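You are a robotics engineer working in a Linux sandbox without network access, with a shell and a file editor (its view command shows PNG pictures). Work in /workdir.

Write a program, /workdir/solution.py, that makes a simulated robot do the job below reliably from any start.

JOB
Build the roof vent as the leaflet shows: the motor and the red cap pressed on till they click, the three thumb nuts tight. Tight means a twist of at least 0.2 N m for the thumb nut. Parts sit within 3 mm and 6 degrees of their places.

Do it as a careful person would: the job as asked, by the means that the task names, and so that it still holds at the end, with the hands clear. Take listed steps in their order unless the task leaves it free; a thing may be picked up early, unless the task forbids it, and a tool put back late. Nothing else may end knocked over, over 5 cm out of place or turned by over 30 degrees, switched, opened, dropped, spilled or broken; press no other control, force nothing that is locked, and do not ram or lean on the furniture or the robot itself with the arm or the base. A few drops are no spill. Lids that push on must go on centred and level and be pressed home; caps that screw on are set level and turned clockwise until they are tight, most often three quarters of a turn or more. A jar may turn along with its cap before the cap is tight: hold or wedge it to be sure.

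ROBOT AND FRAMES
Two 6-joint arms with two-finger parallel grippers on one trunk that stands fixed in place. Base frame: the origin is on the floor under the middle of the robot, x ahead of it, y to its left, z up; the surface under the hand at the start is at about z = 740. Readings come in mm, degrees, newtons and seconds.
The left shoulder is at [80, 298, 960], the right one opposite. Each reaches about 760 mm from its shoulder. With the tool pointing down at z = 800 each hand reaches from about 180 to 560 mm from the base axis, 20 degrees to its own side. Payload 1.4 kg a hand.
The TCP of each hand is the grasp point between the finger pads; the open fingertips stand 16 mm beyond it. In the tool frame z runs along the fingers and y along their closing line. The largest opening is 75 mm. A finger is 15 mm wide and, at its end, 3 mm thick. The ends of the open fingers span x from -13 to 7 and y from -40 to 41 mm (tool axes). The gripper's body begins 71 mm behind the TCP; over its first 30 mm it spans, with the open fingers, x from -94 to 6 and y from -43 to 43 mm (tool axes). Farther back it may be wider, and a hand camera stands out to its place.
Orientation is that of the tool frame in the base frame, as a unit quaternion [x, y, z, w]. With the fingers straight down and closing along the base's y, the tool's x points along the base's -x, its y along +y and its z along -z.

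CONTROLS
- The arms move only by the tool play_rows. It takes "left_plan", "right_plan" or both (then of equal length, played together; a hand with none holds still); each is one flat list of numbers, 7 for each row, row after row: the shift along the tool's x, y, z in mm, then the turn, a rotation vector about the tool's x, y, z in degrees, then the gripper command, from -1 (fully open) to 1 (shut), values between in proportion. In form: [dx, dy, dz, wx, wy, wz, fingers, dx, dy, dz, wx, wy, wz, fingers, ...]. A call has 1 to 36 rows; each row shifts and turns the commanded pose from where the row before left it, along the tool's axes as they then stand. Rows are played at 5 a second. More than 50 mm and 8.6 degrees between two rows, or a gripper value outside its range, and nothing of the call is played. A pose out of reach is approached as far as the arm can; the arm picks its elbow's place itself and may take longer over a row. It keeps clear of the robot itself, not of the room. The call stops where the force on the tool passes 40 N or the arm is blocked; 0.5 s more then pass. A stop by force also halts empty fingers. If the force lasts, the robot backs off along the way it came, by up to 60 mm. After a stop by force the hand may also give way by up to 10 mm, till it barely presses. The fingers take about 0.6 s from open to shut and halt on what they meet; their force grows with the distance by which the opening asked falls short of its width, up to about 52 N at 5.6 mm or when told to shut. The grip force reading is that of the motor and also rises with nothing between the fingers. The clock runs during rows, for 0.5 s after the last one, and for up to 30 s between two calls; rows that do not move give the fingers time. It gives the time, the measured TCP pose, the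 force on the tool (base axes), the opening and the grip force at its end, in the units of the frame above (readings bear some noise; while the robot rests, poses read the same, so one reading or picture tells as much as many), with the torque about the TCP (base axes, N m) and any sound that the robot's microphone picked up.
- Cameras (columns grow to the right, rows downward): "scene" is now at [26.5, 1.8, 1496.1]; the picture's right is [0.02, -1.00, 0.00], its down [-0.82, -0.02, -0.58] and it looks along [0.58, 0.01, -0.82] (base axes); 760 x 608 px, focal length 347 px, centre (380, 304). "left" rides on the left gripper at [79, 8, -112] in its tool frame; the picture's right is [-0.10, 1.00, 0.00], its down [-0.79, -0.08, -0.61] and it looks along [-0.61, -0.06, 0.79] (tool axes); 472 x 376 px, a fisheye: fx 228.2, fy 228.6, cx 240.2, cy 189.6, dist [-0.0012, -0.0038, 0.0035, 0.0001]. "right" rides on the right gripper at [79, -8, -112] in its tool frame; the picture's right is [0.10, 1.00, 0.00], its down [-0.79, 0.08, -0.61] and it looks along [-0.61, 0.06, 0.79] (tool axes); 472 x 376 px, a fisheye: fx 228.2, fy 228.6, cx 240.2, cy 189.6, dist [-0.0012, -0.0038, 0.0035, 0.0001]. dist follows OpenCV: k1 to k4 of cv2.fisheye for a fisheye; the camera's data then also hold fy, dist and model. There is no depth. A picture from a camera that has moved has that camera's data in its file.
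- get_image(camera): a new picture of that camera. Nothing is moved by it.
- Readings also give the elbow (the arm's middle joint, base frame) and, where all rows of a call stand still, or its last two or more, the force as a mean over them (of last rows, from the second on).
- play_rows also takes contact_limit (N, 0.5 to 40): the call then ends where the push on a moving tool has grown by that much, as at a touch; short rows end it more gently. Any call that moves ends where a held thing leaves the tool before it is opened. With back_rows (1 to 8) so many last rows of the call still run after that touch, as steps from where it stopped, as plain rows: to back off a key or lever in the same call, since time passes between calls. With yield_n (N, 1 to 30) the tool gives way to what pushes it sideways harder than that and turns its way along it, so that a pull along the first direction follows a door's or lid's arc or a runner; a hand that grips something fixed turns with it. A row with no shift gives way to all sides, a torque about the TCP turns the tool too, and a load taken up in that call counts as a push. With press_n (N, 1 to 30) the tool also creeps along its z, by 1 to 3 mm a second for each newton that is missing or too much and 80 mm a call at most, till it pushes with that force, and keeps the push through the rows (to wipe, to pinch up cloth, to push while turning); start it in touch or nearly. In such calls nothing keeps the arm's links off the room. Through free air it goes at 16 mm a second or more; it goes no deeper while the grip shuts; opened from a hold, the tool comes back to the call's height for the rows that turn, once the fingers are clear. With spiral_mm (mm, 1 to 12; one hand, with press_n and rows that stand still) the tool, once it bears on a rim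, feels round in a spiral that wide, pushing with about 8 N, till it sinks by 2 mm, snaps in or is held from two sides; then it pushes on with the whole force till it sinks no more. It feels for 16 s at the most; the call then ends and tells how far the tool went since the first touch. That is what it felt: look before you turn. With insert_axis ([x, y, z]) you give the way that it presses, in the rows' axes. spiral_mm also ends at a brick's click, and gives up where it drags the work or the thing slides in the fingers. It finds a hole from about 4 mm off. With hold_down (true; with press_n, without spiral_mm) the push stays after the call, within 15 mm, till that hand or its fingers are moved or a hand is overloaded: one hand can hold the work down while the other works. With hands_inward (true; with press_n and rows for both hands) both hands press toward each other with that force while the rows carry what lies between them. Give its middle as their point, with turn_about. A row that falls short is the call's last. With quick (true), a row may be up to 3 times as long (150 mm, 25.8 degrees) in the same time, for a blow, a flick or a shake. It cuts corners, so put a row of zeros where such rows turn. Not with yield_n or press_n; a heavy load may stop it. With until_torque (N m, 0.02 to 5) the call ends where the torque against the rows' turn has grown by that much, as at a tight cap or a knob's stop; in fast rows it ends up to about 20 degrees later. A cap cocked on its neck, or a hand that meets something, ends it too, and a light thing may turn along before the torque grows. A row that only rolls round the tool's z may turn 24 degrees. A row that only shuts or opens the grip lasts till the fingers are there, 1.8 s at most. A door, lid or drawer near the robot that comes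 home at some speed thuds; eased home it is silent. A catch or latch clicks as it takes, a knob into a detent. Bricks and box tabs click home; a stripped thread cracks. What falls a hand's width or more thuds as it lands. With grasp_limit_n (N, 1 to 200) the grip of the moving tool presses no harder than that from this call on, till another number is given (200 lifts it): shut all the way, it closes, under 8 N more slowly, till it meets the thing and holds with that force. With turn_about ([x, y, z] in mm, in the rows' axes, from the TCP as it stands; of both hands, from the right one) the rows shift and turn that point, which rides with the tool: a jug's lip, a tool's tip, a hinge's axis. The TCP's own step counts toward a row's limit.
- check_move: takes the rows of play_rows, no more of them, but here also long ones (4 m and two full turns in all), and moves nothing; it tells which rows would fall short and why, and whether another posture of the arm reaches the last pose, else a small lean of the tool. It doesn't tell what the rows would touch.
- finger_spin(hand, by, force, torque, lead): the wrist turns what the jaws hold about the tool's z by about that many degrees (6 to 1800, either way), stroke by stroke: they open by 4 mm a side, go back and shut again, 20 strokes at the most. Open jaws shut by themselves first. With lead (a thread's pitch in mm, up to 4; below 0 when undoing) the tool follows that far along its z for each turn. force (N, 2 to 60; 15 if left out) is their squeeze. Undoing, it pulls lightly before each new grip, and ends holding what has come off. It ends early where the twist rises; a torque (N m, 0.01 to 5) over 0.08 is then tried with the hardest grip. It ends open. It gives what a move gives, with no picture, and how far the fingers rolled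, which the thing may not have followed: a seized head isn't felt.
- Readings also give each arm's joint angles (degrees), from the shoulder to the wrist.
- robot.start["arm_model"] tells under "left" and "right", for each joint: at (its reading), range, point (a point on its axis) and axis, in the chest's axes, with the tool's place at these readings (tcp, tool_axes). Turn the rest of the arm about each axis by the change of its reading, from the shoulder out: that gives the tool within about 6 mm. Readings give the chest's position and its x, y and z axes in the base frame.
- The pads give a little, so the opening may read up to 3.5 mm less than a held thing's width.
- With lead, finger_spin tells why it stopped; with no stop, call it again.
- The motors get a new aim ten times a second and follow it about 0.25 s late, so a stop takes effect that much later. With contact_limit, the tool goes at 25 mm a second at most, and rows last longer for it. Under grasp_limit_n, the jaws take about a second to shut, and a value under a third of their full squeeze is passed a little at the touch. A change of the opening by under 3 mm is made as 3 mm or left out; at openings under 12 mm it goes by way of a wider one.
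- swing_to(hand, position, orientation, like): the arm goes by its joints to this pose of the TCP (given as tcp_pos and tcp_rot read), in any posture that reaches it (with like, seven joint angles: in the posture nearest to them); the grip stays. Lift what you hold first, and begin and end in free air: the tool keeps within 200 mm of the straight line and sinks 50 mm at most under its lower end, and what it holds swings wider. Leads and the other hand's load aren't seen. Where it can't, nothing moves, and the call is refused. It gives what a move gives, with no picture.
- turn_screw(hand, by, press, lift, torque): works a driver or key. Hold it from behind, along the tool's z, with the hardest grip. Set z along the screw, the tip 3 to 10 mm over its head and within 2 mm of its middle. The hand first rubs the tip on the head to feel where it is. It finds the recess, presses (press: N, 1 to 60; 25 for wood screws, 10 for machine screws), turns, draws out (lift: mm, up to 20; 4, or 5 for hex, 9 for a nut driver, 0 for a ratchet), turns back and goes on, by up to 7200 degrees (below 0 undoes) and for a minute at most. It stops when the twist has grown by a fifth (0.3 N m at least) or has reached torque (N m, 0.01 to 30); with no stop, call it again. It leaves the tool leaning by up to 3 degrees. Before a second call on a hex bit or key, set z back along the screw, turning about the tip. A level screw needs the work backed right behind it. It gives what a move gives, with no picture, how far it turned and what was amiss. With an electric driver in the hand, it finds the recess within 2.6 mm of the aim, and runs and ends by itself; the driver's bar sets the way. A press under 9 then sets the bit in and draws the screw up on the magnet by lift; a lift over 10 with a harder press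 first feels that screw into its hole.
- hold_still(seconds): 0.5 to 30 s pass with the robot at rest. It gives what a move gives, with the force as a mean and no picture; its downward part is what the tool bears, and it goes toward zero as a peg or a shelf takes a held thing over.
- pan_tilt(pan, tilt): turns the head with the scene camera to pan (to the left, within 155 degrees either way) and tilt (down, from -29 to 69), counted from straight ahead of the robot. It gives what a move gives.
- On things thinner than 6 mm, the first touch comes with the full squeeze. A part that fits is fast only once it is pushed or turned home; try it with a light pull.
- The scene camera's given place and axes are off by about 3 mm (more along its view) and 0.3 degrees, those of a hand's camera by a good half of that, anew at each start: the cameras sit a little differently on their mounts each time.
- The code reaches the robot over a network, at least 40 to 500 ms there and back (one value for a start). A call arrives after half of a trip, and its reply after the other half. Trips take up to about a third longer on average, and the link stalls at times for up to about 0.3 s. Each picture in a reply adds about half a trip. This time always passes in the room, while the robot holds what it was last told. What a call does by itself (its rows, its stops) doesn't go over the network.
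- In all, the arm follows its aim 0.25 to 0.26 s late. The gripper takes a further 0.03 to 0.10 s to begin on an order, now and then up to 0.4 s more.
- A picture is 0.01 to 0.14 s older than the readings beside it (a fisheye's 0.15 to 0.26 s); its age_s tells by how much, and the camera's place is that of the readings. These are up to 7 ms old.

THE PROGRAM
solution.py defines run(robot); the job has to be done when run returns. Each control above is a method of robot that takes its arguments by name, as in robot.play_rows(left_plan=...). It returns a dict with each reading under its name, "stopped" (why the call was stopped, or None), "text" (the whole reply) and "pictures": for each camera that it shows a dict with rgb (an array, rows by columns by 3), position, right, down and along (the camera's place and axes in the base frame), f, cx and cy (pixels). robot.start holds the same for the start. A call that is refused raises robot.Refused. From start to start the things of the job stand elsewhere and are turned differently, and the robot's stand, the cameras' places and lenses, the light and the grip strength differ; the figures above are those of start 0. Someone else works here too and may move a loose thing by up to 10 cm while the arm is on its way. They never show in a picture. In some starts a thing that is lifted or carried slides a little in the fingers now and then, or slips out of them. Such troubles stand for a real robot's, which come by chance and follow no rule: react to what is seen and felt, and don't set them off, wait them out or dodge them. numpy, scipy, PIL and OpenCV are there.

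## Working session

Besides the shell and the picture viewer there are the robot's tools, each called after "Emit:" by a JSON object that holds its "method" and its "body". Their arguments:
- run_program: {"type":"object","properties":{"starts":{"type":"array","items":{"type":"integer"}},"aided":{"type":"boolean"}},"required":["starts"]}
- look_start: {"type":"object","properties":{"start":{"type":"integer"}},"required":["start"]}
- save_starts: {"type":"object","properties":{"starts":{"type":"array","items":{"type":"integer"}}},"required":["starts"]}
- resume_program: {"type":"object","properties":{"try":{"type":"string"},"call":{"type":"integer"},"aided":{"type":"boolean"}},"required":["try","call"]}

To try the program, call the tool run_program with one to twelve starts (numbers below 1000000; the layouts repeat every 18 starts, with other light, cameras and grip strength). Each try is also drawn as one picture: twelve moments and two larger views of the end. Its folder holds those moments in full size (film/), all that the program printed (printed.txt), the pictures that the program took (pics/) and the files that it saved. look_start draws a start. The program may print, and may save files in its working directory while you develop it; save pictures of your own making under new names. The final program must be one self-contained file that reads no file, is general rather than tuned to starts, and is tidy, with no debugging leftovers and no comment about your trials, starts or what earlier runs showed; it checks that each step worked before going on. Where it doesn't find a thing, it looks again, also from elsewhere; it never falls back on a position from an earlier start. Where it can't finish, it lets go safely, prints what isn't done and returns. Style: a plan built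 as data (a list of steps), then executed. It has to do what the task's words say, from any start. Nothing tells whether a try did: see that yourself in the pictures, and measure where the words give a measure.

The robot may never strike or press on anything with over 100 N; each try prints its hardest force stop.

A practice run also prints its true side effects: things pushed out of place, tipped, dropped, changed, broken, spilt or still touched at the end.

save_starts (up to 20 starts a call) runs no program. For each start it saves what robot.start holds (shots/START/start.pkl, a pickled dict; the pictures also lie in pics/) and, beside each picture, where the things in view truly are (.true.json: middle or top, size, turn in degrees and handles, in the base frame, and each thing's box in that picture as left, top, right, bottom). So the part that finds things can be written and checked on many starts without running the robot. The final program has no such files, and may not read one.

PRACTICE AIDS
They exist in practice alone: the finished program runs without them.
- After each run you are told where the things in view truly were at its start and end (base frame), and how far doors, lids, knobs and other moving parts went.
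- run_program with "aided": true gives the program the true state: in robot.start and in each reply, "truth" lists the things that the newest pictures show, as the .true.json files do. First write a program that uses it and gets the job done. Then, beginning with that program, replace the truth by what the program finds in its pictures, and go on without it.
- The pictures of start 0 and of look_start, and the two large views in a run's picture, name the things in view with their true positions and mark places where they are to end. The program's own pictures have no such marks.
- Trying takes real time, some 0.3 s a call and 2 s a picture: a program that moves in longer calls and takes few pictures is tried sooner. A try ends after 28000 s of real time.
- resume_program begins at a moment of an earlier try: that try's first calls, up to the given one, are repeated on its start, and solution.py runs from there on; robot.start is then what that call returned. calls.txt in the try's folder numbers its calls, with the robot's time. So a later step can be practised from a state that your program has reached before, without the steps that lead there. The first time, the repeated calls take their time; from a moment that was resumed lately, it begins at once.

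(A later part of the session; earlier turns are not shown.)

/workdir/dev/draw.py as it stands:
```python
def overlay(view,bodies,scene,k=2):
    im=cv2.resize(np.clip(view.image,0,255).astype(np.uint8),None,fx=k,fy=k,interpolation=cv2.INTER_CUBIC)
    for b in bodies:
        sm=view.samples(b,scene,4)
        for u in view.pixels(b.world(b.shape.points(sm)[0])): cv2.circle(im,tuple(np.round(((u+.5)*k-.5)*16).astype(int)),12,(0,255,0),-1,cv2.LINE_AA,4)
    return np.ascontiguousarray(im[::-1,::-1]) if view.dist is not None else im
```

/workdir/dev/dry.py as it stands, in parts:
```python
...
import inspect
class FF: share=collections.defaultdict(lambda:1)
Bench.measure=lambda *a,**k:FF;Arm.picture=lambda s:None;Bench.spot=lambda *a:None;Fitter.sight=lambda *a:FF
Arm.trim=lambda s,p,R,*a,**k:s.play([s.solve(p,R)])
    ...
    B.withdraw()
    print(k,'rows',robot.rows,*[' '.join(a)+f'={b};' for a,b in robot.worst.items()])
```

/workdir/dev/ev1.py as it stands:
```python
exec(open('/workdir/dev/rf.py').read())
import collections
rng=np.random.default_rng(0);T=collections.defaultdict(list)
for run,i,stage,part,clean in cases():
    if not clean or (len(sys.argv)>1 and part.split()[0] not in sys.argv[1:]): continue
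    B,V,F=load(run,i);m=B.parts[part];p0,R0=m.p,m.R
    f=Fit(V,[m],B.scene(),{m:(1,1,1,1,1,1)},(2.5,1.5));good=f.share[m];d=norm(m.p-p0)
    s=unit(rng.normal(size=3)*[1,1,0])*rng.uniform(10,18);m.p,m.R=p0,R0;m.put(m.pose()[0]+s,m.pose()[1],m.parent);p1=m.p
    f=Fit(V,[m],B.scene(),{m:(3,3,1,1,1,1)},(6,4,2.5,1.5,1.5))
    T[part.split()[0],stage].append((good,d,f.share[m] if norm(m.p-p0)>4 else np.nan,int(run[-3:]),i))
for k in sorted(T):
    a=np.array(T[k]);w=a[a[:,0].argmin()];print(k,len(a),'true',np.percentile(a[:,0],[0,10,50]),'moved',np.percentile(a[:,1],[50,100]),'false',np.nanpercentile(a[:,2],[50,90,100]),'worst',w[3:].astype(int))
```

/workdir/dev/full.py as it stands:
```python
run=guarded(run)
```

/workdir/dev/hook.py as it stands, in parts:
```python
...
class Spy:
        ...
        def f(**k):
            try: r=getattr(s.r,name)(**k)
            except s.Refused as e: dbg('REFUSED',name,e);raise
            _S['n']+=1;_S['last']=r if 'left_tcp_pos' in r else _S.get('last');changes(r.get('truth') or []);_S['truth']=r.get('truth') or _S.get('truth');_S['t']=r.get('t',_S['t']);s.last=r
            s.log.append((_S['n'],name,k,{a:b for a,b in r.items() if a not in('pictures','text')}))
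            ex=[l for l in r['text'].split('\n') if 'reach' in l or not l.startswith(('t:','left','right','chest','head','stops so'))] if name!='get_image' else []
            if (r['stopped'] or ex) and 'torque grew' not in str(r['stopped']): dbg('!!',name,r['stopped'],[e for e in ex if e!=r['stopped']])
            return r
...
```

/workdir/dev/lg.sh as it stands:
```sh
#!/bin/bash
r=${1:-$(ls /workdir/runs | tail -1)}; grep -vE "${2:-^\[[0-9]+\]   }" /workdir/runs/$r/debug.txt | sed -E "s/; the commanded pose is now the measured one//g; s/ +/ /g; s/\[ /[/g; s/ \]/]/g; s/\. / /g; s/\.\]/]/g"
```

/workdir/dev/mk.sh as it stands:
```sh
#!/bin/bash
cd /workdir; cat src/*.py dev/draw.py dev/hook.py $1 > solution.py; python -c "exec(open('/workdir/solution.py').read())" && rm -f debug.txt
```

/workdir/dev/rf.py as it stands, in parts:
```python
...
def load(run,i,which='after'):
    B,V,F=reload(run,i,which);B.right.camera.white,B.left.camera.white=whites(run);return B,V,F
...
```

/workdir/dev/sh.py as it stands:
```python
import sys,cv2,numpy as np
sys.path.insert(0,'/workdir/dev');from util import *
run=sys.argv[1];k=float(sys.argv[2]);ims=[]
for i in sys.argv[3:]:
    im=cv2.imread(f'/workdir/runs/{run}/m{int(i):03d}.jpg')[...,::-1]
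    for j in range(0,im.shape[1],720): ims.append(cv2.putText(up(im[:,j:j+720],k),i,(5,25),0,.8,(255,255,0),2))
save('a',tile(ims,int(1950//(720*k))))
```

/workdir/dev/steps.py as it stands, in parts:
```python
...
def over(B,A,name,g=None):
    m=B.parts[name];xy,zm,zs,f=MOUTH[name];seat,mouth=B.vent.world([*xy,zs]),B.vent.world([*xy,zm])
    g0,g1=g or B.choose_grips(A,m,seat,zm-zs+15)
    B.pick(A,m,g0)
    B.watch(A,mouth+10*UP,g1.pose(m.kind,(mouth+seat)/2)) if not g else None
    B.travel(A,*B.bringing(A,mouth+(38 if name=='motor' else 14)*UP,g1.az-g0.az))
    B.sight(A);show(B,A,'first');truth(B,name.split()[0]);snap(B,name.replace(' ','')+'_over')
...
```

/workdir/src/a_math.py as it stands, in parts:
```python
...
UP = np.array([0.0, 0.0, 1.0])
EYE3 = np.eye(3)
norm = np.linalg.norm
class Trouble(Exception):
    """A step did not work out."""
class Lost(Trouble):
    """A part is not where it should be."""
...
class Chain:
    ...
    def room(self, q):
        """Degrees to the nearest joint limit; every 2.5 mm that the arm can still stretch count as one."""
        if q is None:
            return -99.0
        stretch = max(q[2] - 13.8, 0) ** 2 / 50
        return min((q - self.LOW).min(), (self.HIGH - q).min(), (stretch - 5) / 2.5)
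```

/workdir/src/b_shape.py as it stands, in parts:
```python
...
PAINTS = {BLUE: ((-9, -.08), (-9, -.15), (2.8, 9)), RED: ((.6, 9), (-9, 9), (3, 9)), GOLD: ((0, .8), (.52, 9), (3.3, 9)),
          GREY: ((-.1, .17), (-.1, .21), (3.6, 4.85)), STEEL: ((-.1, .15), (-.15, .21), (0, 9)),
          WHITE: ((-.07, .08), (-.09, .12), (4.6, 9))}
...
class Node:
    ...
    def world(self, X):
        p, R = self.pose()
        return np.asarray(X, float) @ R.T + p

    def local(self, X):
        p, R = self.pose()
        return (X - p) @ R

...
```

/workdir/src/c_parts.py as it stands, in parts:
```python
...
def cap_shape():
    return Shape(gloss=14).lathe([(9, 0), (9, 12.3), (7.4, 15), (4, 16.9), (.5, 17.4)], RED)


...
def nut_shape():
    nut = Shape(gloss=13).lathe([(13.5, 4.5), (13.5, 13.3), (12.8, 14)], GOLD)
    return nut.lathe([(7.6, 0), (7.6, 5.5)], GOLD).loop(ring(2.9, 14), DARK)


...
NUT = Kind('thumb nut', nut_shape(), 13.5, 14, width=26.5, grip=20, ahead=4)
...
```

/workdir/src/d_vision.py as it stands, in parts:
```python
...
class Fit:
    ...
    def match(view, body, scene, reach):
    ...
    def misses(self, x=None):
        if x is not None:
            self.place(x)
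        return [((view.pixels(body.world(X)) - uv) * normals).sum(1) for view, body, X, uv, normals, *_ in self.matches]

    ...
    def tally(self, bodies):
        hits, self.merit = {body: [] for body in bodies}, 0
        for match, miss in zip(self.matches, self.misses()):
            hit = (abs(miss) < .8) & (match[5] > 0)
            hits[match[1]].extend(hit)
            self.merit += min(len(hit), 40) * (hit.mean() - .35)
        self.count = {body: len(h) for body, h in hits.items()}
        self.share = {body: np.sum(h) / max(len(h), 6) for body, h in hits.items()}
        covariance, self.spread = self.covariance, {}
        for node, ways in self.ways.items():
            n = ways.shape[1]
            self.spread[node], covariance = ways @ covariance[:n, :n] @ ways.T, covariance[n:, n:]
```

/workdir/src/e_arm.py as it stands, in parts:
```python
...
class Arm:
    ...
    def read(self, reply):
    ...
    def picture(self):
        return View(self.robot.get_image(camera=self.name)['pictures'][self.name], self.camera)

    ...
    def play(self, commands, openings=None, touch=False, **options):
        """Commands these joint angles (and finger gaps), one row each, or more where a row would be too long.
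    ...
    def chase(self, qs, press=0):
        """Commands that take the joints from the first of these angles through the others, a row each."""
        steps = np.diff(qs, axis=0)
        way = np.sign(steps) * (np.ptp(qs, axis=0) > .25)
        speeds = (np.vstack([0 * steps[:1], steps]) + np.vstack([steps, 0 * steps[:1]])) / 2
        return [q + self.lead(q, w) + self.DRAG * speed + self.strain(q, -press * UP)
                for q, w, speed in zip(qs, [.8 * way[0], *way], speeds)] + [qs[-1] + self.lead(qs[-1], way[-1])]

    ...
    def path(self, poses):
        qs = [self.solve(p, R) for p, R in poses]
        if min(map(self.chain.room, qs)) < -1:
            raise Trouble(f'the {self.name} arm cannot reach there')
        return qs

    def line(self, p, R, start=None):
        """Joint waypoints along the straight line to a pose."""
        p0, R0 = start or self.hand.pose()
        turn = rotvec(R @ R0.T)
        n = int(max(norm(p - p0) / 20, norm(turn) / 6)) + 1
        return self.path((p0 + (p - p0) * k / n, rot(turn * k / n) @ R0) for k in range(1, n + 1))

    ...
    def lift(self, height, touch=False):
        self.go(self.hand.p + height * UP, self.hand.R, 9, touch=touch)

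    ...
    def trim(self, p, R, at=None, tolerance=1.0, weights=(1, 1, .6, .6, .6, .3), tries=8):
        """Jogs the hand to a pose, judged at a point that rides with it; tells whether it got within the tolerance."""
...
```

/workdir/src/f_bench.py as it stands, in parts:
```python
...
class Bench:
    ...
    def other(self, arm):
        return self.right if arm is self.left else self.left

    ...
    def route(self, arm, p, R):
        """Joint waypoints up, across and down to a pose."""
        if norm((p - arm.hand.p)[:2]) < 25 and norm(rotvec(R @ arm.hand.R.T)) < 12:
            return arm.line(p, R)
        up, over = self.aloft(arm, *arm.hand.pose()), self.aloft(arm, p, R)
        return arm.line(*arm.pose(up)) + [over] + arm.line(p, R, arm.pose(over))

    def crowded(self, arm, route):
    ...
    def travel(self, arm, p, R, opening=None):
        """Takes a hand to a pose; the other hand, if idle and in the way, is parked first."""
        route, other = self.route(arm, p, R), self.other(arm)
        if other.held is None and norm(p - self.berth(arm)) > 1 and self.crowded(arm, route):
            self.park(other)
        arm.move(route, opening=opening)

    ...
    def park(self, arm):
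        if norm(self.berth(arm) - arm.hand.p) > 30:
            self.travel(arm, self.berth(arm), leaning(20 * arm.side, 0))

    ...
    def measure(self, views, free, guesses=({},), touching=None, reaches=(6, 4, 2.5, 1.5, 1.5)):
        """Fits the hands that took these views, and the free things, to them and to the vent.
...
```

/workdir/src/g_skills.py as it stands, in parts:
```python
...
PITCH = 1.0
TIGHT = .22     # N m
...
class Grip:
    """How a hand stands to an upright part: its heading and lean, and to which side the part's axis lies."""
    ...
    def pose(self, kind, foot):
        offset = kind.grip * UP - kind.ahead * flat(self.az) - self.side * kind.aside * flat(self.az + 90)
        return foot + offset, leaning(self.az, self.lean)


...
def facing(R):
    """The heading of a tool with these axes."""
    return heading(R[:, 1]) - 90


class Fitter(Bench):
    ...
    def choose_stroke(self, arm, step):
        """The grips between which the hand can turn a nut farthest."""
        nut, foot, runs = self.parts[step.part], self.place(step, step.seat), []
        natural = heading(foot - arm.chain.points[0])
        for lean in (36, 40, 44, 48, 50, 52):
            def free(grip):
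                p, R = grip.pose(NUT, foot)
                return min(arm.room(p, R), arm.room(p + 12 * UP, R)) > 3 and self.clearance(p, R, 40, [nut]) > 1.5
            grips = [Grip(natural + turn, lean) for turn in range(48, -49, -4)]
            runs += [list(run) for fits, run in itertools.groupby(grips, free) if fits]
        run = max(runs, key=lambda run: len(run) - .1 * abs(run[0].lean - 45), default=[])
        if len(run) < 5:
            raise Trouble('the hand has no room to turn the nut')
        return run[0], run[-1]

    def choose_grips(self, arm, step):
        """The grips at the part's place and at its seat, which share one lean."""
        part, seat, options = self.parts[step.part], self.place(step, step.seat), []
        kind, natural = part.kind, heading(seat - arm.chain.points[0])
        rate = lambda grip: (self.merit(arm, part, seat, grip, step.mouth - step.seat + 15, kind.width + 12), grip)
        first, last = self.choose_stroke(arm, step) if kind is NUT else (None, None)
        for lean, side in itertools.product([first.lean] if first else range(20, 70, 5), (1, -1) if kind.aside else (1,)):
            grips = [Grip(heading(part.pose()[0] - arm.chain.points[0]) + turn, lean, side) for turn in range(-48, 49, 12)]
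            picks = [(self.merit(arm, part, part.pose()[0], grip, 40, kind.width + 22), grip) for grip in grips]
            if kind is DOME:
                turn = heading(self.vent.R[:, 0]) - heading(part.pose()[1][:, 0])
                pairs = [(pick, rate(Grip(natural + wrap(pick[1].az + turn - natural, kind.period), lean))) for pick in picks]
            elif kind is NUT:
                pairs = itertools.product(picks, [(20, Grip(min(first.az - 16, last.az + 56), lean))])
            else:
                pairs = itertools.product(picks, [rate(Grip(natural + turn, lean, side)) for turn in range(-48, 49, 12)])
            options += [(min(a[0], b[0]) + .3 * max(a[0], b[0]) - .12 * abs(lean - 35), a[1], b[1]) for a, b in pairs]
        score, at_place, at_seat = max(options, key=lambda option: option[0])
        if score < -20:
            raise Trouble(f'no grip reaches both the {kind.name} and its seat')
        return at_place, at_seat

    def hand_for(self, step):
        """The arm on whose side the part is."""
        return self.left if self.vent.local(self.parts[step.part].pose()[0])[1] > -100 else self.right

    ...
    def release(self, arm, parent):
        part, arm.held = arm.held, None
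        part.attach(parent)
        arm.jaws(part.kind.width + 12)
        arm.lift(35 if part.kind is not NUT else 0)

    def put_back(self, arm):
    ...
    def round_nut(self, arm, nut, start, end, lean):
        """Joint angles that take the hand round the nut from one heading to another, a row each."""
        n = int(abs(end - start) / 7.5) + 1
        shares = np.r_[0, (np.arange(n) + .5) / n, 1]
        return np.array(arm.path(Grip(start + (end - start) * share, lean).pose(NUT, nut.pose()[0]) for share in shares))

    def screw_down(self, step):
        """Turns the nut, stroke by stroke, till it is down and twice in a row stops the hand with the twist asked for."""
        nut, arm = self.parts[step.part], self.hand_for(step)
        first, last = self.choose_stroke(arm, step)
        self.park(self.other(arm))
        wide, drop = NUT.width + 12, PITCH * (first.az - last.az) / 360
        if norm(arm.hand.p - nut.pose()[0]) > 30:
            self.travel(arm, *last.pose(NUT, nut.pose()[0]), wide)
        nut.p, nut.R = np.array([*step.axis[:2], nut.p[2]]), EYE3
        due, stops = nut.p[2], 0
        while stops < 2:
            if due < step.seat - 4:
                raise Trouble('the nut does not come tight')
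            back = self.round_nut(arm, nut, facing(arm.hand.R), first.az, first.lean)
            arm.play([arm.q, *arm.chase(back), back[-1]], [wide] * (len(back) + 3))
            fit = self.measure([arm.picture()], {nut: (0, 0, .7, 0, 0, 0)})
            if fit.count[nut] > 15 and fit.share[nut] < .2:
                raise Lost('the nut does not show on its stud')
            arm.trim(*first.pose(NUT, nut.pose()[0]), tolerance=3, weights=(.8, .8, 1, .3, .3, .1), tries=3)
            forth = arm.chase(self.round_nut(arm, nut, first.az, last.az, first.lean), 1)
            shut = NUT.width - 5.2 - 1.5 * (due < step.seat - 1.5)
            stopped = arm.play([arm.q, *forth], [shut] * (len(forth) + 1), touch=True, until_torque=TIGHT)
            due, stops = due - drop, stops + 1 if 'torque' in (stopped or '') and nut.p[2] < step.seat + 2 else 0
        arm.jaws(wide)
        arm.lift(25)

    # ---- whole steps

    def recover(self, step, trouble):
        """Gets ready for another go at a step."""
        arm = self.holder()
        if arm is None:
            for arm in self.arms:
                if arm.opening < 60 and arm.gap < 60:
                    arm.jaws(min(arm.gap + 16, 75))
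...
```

View /workdir/v/a.png

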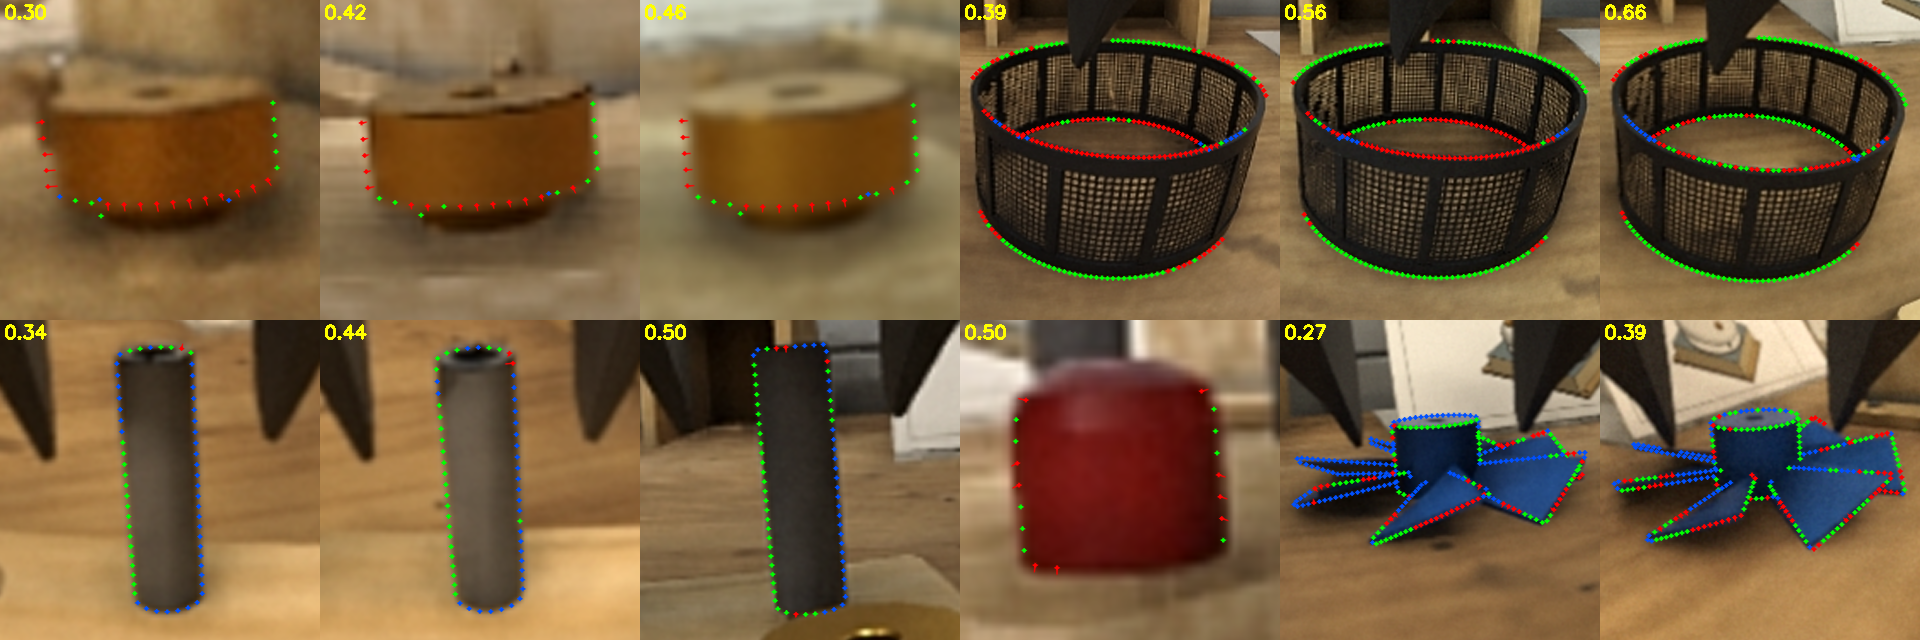

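```bash
cd /workdir && python - <<'E'
import sys;sys.path.insert(0,'dev');from sub import *
sub('src/b_shape.py',[("GREY: ((-.1, .17), (-.1, .21), (3.6, 4.85))","GREY: ((-.1, .19), (-.1, .26), (3.35, 4.8))")])
sub('src/c_parts.py',[("[(13.5, 4.5), (13.5, 13.3), (12.8, 14)]","[(13.3, 4.8), (13.3, 13.3), (12.7, 14)]"),("[(9, 0), (9, 12.3), (7.4, 15)","[(9.15, 0), (9.15, 12.3), (7.6, 15)")])
sub('src/d_vision.py',[("""        for match, miss in zip(self.matches, self.misses()):
            hit = (abs(miss) < .8) & (match[5] > 0)
            hits[match[1]].extend(hit)
""","""        for (view, body, X, _, _, strength, _), miss in zip(self.matches, self.misses()):
            scale = view.f[0] / norm(view.node.local(body.world(X)), axis=1)
            hit = (abs(miss) < (.6 * scale).clip(.8, 1.2)) & (strength > 0)
            hits[body].extend(hit)
""")])
s=open('dev/dry.py').read()
s=s.replace("class FF: share=collections.defaultdict(lambda:1)","class FF: share=count=collections.defaultdict(lambda:1)").replace("Fitter.sight=lambda *a:FF","Fitter.sight=lambda *a,**k:FF")
s=s.replace("*[' '.join(a)+f'={b};' for a,b in robot.worst.items()])","*[' '.join(a)+f'={b};' for a,b in robot.worst.items()],*[f'{a[:2]}{a[-1]}:{b}' for a,b in G.items()] if len(sys.argv)<5 else '',flush=True)")
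open('dev/dry.py','w').write(s)
E
(python dev/dry.py 0 13 12 > /tmp/d1.txt 2>&1 &); python dev/ev1.py nut sleeve cap 2>&1 | grep -v Warn; sleep 150; cat /tmp/d1.txt
```

```text
('cap', 'inspect') 9 true [0.88 0.88 0.92] moved [0.2  0.44] false [0.19 0.38 0.46] worst [110  24]
('cap', 'pick0') 12 true [0.06 1.   1.  ] moved [0.15 0.19] false [0.24 0.38 0.5 ] worst [104  20]
('cap', 'pick1') 11 true [0.92 0.93 1.  ] moved [0.26 0.38] false [0.12 0.54 1.  ] worst [101  20]
('cap', 'pick2') 11 true [0.69 0.73 0.88] moved [0.4  0.59] false [0.18 0.6  1.  ] worst [110  21]
('cap', 'sight') 28 true [0.59 0.65 0.85] moved [0.44 0.75] false [0.22 0.53 0.71] worst [108  24]
('nut', 'pick0') 4 true [0.81 0.85 0.94] moved [0.2  0.23] false [0.15 0.4  0.5 ] worst [110  95]
('nut', 'pick1') 4 true [0.63 0.65 0.74] moved [0.9  1.22] false [0.24 0.29 0.3 ] worst [110  96]
('nut', 'pick2') 4 true [0.84 0.86 0.94] moved [1.4  1.55] false [0.13 0.29 0.36] worst [109  64]
('nut', 'sight') 3 true [0.41 0.45 0.62] moved [0.73 0.93] false [0.19 0.2  0.21] worst [106  64]
('sleeve', 'inspect') 21 true [0.47 0.62 0.71] moved [0.14 0.35] false [0.4  0.59 0.62] worst [102 108]
('sleeve', 'pick0') 28 true [0.63 0.72 0.86] moved [0.13 1.03] false [0.18 0.52 0.72] worst [111  36]
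('sleeve', 'pick1') 28 true [0.9  0.92 0.97] moved [0.3  0.57] false [0.22 0.73 0.84] worst [109  39]
('sleeve', 'pick2') 28 true [0.44 0.72 0.88] moved [0.21 0.74] false [0.27 0.46 0.92] worst [101  46]
('sleeve', 'sight') 54 true [0.48 0.73 0.84] moved [0.22 0.95] false [0.31 0.44 0.53] worst [100  47]
0 rows 1833 sleeve 0 slide=-1.6; sleeve 0 release=-2.1; sleeve 2 slide=2.4; sleeve 2 release=-1.4; mor:l40/6>-41 whl:l40/-46>-29 cap:l55/5>-29 scn:l35/45>-5 sl0:l60/-1>-26 sl1:l40/4>-61 sl2:l45/0>-37 doe:r40/31>34 sn0:52[-6,-46] nu0:l52/-16>-22 sn1:48[22,-73] nu1:l48/-9>-17 sn2:52[10,-77] nu2:l52/-2>-21
13 rows 1949 sleeve 0 slide=1.4; sleeve 0 release=0.8; sleeve 2 slide=1.2; sleeve 2 release=-1.5; mor:l35/38>-33 whl:l35/0>-21 cap:l55/7>-21 scn:l55/27>-33 sl0:l50/-19>-18 sl1:l40/-11>-63 sl2:l40/-4>-41 doe:r55/47>25 sn0:50[21,-58] nu0:l50/-52>-2 sn1:48[32,-63] nu1:l48/-19>-7 sn2:48[18,-77] nu2:l48/0>-21
12 rows 1931 screen fetch=-4.9; sleeve 0 slide=-1.2; sleeve 0 release=-1.7; sleeve 2 slide=2.1; sleeve 2 release=-1.3; mor:l40/6>-41 whl:l40/15>-29 cap:l55/-30>-29 scn:l65/28>-65 sl0:l60/8>-26 sl1:l40/2>-61 sl2:l45/-1>-37 doe:r40/50>20 sn0:52[-6,-46] nu0:l52/-20>-22 sn1:48[22,-73] nu1:l48/-12>-17 sn2:50[10,-85] nu2:l50/-16>-29
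```

```bash
cd /workdir && python - <<'E'
import sys;sys.path.insert(0,'dev');from sub import *
sub('src/a_math.py',[("every 2.5 mm that the arm can still stretch count as one","what the arm can still stretch counts likewise"),("(stretch - 5) / 2.5","(stretch - 5) / 1.5")])
sub('src/g_skills.py',[("arm.room(p + 12 * UP, R)","arm.room(p + 6 * UP, R)"),("range(48, -49, -4)]","range(48, -49, -3)]")])
E
(python dev/dry.py 0 12 1 2 3 4 5 6 7 > /tmp/d1.txt 2>&1 &); (python dev/dry.py 8 9 10 11 14 15 16 17 13 > /tmp/d2.txt 2>&1 &); dev/lg.sh 024_start102 '  pulse' | awk '/STEP screen/{f=1} f' | head -24 | cut -c1-170; cat runs/024_start102/printed.txt | tail -12 | cut -c1-400; python dev/sh.py 024_start102 0.9 29 31 32 33 34
```

```text
[113] STEP screen
[113] SNAP screen t 215.1
[113] grips [(-20, 60, 1), (-54, 60, 1)]
[114] move l to [741 299 920] err [-0.1 -0.4 -2.8] eq [0 0.5 -0.7 0.6 -0.1 -0.2] F [2 0 1] gap 74.6
[115] M29 l[0.2 -0.2 -0.9][-0.1 0.1 0.1] vent 1.00/16 part 0.88/68
[115] grips [(-20, 60, 1), (-54, 60, 1)]
[116] move l to [752 299 813] err [-0.6 0.4 -2.4] eq [-0 0.3 -0.2 0.2 0.1 0.3] F [0 -1 0] gap 74.6
[117] M30 l[0.1 0.1 0.6][0 -0.1 0] vent 0.67/10 part 0.84/141
[118] move l to [763 294 785] err [-0.8 -1.1 -1.2] eq [0.1 0.2 -0.5 0.8 0 0] F [-1 0 0] gap 28.8
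[119] M31 l[-0 -0.1 0][-0 0 -0] vent 0.00/0 part 0.86/105
[120] trim True 1 [0.3 -0.5 0.6] [0.4 0.8 -0]
[121] SEEN fly screen [781 352 765] yaw -75.0 tilt 1
[121] jaws (0, 40, 7) gap 3.1 grip 33.8 F [0 1 0]
[122] move l to [761 294 808] err [-2.7 -0.1 -6.9] eq [0 0.5 -0.1 0.7 0 -0] F [1 0 1] gap 3.1
[123] SEEN leaflet [879 19 873] yaw -77.0 tilt 0
[123] move l to [530 -37 866] err [-1.4 -2.2 0.5] eq [0.3 0 -0.4 0.6 0 -0] F [0 -1 1] gap 3.1
[124] move r to [554 -173 890] err [0.6 0.3 -2.3] eq [0.1 0.1 0.2 -0.5 0.2 -0.1] F [-1 0 -1] gap 74.9
[126] M32 l[-0.6 -0.7 -0.4][0.2 -0.1 -0.1] r[-0 0.4 0.1][0.1 0 -0] screen[1.1 -0.7 -0.1][-0.3 0.5 0.6] 0.69/136 vent 0.91/489
[126] sight foot [-2.8 -2.9 82.5] ax [-0 -0.02] F [0 0 0] gap 3.1 TRUE [577 -5 107] y-110 t1 f82
[126] present foot [-2.8 -2.9 82.5] ax [-0 -0.02] F [0 0 0] gap 3.1 
[127] move l to [531 -36 856] err [-0.6 -0.5 -0.5] eq [0 0.1 -0.4 0.8 -0.1 0.3] F [0 0 0] gap 3.1
[128] trim True 1 [-0.7 -0.1 0.4] [0.5 0.3 -0.4]
[130] M33 l[1.5 2.2 -0.2][0.1 0.1 0.4] r[0.1 -0.1 -0.1][0 -0 0] screen[0 0.1 0][-0.2 -0.1 0.2] 0.55/104 vent 0.86/488
[130] sight foot [1 2.3 68.4] ax [0 -0.01] F [0 0 0] gap 3.1 TRUE [581 0 93] y-110 t0 f69
screen: the fly screen does not go in; trying again
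screen: the fly screen does not go in; trying again
screen: the fly screen does not go in; trying again
sleeve 0: the sleeve is not home; trying again
nut 0: the thumb nut is not where it was; trying again
nut 0: the thumb nut is not where it was; trying again
nut 0: the thumb nut is not where it was; trying again
Stopped: the thumb nut is not where it was. Not done: nut 0, nut 1, nut 2.
```

View /workdir/runs/024_start102/film.png

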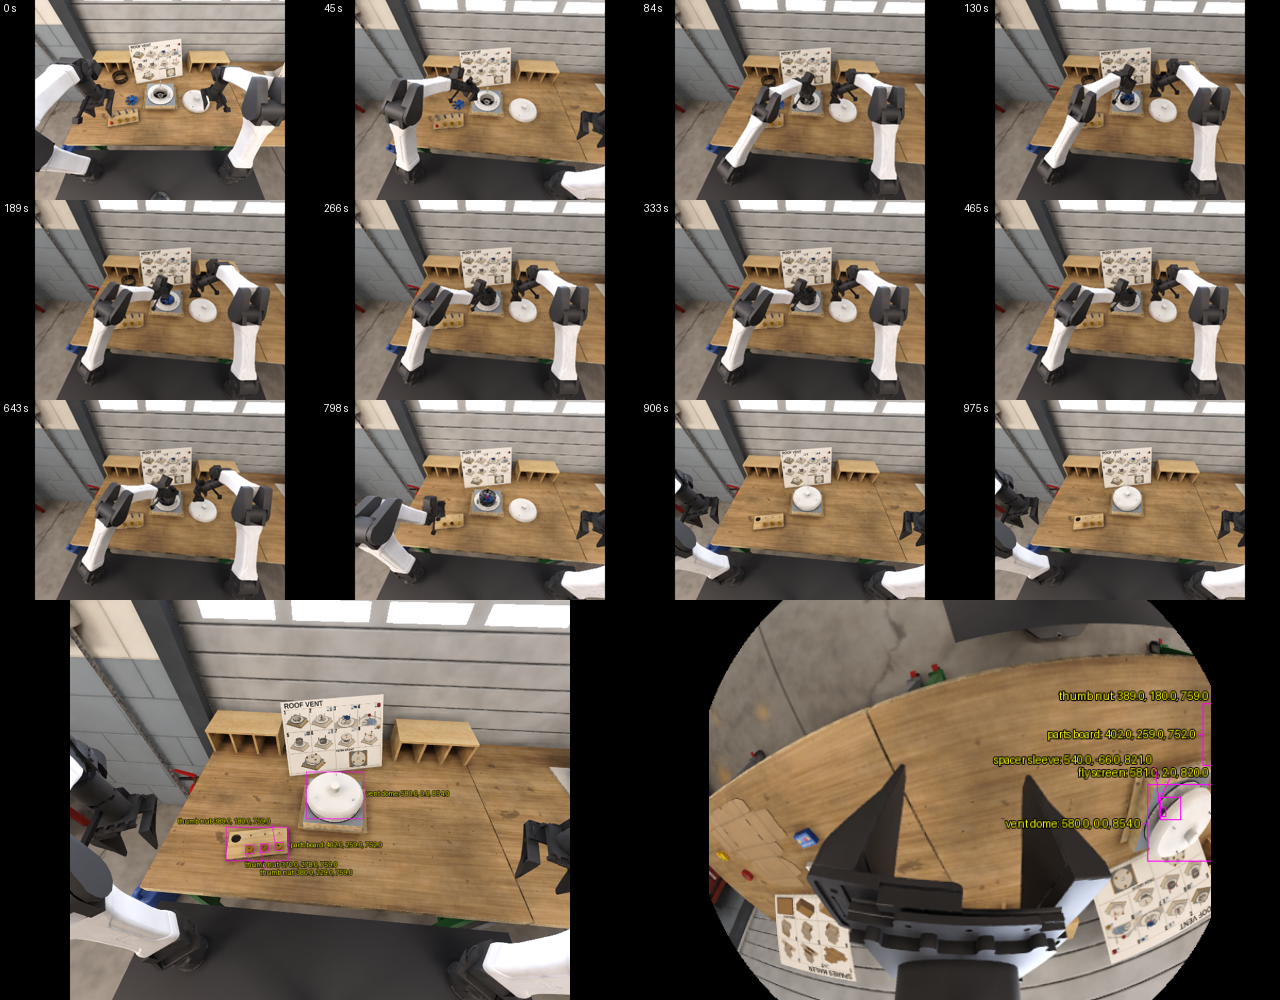

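```bash
cd /workdir && python - <<'E'
import pickle,numpy as np,json,glob
L=pickle.load(open('runs/024_start102/calls.pkl','rb'));last=None
for n,name,k,r in L:
    for t in r.get('truth') or []:
        if t['name']=='leaflet' and t!=last: print(n,t);last=t
for k in range(18):
    for c in ('scene','left','right'):
        T=[t for t in json.load(open(f'shots/{k}/pics/000_{c}.true.json'))['things'] if t['name'] in('leaflet',)]
        if T: print(k,T[0]['centre'],T[0]['yaw'],T[0]['size']);break
E
sleep 420; cat /tmp/d1.txt /tmp/d2.txt
```

```text
5 {'name': 'leaflet', 'centre': [873.0, 24.0, 873.0], 'size': [420.0, 193.0, 265.0], 'yaw': -76.0, 'tilt': 0, 'foot_top_z': [740.0, 1005.0]}
123 {'name': 'leaflet', 'centre': [879.0, 19.0, 873.0], 'size': [420.0, 193.0, 265.0], 'yaw': -77.0, 'tilt': 0, 'foot_top_z': [740.0, 1005.0]}
0 rows 1859 sleeve 0 slide=-1.6; sleeve 0 release=-2.1; sleeve 2 slide=2.3; sleeve 2 release=-1.5;
12 rows 1933 screen fetch=-4.9; sleeve 0 slide=-1.3; sleeve 0 release=-1.6; sleeve 2 slide=2.1; sleeve 2 release=-1.2;
no truth parts board
1 rows 1852 sleeve 0 slide=0.3; sleeve 0 release=-0.7; sleeve 1 slide=2.4; sleeve 2 slide=0.5; sleeve 2 release=-1.4;
2 rows 1862 sleeve 0 slide=-1.7; sleeve 0 release=-2.5; sleeve 1 slide=2.2; sleeve 1 release=2.0; sleeve 2 release=-0.8;
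3 rows 1848 sleeve 0 slide=-0.6; sleeve 0 release=-0.4; sleeve 2 slide=0.9; sleeve 2 release=-1.4;
4 rows 1894 sleeve 0 slide=-0.5; sleeve 0 release=-0.2; sleeve 2 slide=0.7; sleeve 2 release=-1.4;
no truth parts board
8 rows 1866 sleeve 0 slide=-1.1; sleeve 0 release=-1.2; sleeve 2 slide=1.7; sleeve 2 release=-0.8;
9 rows 1879 sleeve 0 slide=-0.6; sleeve 0 release=-0.4; sleeve 2 slide=1.0; sleeve 2 release=-1.4;
10 rows 1879 sleeve 0 slide=-0.6; sleeve 0 release=-0.2; sleeve 2 slide=1.0; sleeve 2 release=-1.5;
11 rows 1884 sleeve 0 slide=-1.0; sleeve 0 release=-1.0; sleeve 2 slide=1.5; sleeve 2 release=-0.9;
14 rows 1846 sleeve 0 slide=0.4; sleeve 0 release=-1.0; sleeve 2 slide=0.5; sleeve 2 release=-1.5;
15 rows 1868 sleeve 0 slide=-0.5; sleeve 0 release=-0.3; sleeve 2 slide=0.8; sleeve 2 release=-1.5;
```

```bash
cd /workdir && python - <<'E'
import sys;sys.path.insert(0,'dev');from sub import *
sub('src/f_bench.py',[('''        """Joint waypoints up, across and down to a pose."""''','''        """Joint waypoints up, across and down to a pose; the arm swings where it is least stretched."""'''),
("        return arm.line(*arm.pose(up)) + [over] + arm.line(p, R, arm.pose(over))\n",
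"""        shares = [.2, *[.7] * 5] if over[2] > up[2] else [.8, *[.3] * 5]
        return arm.line(*arm.pose(up)) + [up + shares * (over - up), over] + arm.line(p, R, arm.pose(over))
""")])
sub('src/g_skills.py',[("else range(20, 70, 5)","else range(22, 65, 3)"),
("""        arm.lift(35 if part.kind is not NUT else 0)
""","""        if part.kind is not NUT:
            arm.lift(35)
""")])
cut('src/g_skills.py','    def screw_down(','    # ---- whole steps','''    def swing_round(self, arm, nut, grip):
        """Takes the open hand round the nut to a grip, and measures the nut's height from there unless the knob hides it."""
        qs = self.round_nut(arm, nut, facing(arm.hand.R), grip.az, grip.lean)
        arm.play([arm.q, *arm.chase(qs), qs[-1]], [NUT.width + 12] * (len(qs) + 3))
        fit = self.measure([arm.picture()], {nut: (0, 0, .7, 0, 0, 0)})
        if fit.count[nut] > 15 and fit.share[nut] < .2:
            raise Lost('the nut does not show on its stud')

    def screw_down(self, step):
        """Turns the nut, stroke by stroke, till it is down and twice in a row stops the hand with the twist asked for."""
        nut, arm = self.parts[step.part], self.hand_for(step)
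        first, last = self.choose_stroke(arm, step)
        self.park(self.other(arm))
        if norm(arm.hand.p - nut.pose()[0]) > 30:
            self.travel(arm, *last.pose(NUT, nut.pose()[0]), NUT.width + 12)
        nut.p, nut.R = np.array([*step.axis[:2], nut.p[2]]), EYE3
        drop, due, stops = PITCH * (first.az - last.az) / 360, nut.p[2], 0
        while stops < 2:
            if due < step.seat - 4:
                raise Trouble('the nut does not come tight')
            self.swing_round(arm, nut, first)
            arm.trim(*first.pose(NUT, nut.pose()[0]), tolerance=3, weights=(.8, .8, 1, .3, .3, .1), tries=3)
            forth = arm.chase(self.round_nut(arm, nut, first.az, last.az, first.lean), 1)
            shut = NUT.width - 5.2 - 1.5 * (due < step.seat - 1.5)
            stopped = arm.play([arm.q, *forth], [shut] * (len(forth) + 1), touch=True, until_torque=TIGHT)
            stops = stops + 1 if 'torque' in (stopped or '') and nut.p[2] < step.seat + 2 else 0
            due, nut.p[2] = due - drop, max(nut.p[2] - drop, step.seat)
        self.swing_round(arm, nut, Grip(last.az + 12, last.lean))
        if nut.p[2] > step.seat + 1.5:
            raise Trouble('the nut binds before it is down')
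        arm.lift(25)

''')
E
cat /tmp/d1.txt /tmp/d2.txt | tail -n +1 | grep -c rows; grep -h FAIL /tmp/d1.txt /tmp/d2.txt; pkill -f dry.py; (python dev/dry.py 0 12 > /tmp/d1.txt 2>&1 &); python dev/dry.py 13 7; sleep 5; cat /tmp/d1.txt; dev/mk.sh dev/full.py
```

```text
12
13 rows 1979 sleeve 2 slide=1.2; sleeve 2 release=-1.5; mor:l34/38>-21 whl:l37/0>-21 cap:l55/7>-21 scn:l49/27>-33 sl0:l46/-19>-18 sl1:l40/-11>-63 sl2:l40/-4>-41 doe:r52/47>25 sn0:52[26,-63] nu0:l52/-52>-7 sn1:48[32,-63] nu1:l48/-19>-7 sn2:48[18,-77] nu2:l48/0>-21
7 rows 1864 sleeve 0 slide=-0.4; sleeve 0 release=-0.0; sleeve 2 slide=0.9; sleeve 2 release=-1.2; mor:l34/48>-29 whl:l37/-8>-29 cap:l55/4>-29 scn:l43/18>-17 sl0:l55/-21>-26 sl1:l40/-13>-61 sl2:l40/-6>-37 doe:r40/19>8 sn0:52[-2,-50] nu0:l52/-44>-18 sn1:44[22,-73] nu1:l44/-11>-17 sn2:52[-25,-79] nu2:l52/-3>-41
0 rows 1902 sleeve 0 slide=-1.5; sleeve 0 release=-1.9; sleeve 2 slide=2.4; sleeve 2 release=-1.4; mor:l34/6>-29 whl:l37/-46>-29 cap:l55/5>-29 scn:l43/9>-41 sl0:l58/-1>-26 sl1:l40/4>-61 sl2:l40/0>-37 doe:r40/19>22 sn0:52[-2,-50] nu0:l52/-16>-18 sn1:48[22,-73] nu1:l48/-9>-17 sn2:52[10,-79] nu2:l52/-2>-23
12 rows 1971 sleeve 0 slide=-1.3; sleeve 0 release=-1.6; sleeve 2 slide=2.1; sleeve 2 release=-1.2; mor:l34/6>-29 whl:l37/-44>-29 cap:l55/-30>-29 scn:l61/28>-65 sl0:l55/8>-26 sl1:l40/2>-61 sl2:l40/-1>-37 doe:r40/38>8 sn0:52[-2,-50] nu0:l52/-20>-18 sn1:48[22,-73] nu1:l48/-12>-17 sn2:50[10,-85] nu2:l50/-16>-29
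```

```bash
cd /workdir && dev/mk.sh dev/full.py && tail -3 solution.py && grep -n "def swing_round" -A8 src/g_skills.py | head -12 && ls runs | tail -2
```

```text
                old.append(c);B=_S['B']
                if B and not any(a.held is not None and norm(a.hand.p-c)<90 for a in B.arms) and not (abs(c[:2]-B.vent.p[:2]).max()<95): dbg('SEEN',name,c,'yaw',t['yaw'],'tilt',t['tilt'])
run=guarded(run)
300:    def swing_round(self, arm, nut, grip):
301-        """Takes the open hand round the nut to a grip, and measures the nut's height from there unless the knob hides it."""
302-        qs = self.round_nut(arm, nut, facing(arm.hand.R), grip.az, grip.lean)
303-        arm.play([arm.q, *arm.chase(qs), qs[-1]], [NUT.width + 12] * (len(qs) + 3))
304-        fit = self.measure([arm.picture()], {nut: (0, 0, .7, 0, 0, 0)})
305-        if fit.count[nut] > 15 and fit.share[nut] < .2:
306-            raise Lost('the nut does not show on its stud')
307-
308-    def screw_down(self, step):
024_start110
024_start111
```

```bash
cd /workdir && ls && wc -l src/*.py && cat dev/mk.sh && cat src/h_plan.py
```

```text
dev
fixes.pkl
g.pkl
g2.pkl
pics
runs
shots
solution.py
src
src_old
start0
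v
views.pkl
  124 src/a_math.py
  158 src/b_shape.py
  115 src/c_parts.py
  217 src/d_vision.py
  247 src/e_arm.py
  237 src/f_bench.py
  372 src/g_skills.py
   35 src/h_plan.py
 1505 total
#!/bin/bash
cd /workdir; cat src/*.py dev/draw.py dev/hook.py $1 > solution.py; python -c "exec(open('/workdir/solution.py').read())" && rm -f debug.txt
# ---------------------------------------------------------------- the plan

@dataclass(eq=False)
class Step:
    """Which part goes where on the vent base, and how it is made fast. Heights are its foot's, over the table."""
    part: str
    axis: np.ndarray
    mouth: float            # where it first meets what takes it
    seat: float             # where it is home
    fastening: str          # 'rest', 'slide', 'snap' or 'thread'
    entry: float = 3.5      # how far below the mouth it has surely gone in


def build_plan():
    middle = np.zeros(3)
    return [Step('motor', middle, HOLDER_TOP, 14.5, 'snap'),
            Step('wheel', middle, SHAFT_TOP, 61.5, 'rest'),
            Step('cap', middle, SHAFT_TOP, 85.5, 'snap'),
            Step('screen', middle, COLLAR_TOP, 55, 'rest'),
            *[Step(f'sleeve {k}', stud, STUD_TOP, 55, 'slide') for k, stud in enumerate(STUDS)],
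            Step('dome', middle, STUD_TOP - 22, 85.3, 'rest'),
            *[Step(f'nut {k}', stud, STUD_TOP + 2, 110.3, 'thread', entry=1.4) for k, stud in enumerate(STUDS)]]


def run(robot):
    fitter, plan = Fitter(robot), build_plan()
    try:
        fitter.prepare()
        while plan:
            fitter.carry_out(plan[0])
            plan.pop(0)
        print('The roof vent is built.')
    except (Trouble, robot.Refused) as trouble:
        print(f'Stopped: {trouble}. Not done: {", ".join(step.part for step in plan)}.')
    fitter.withdraw()
```

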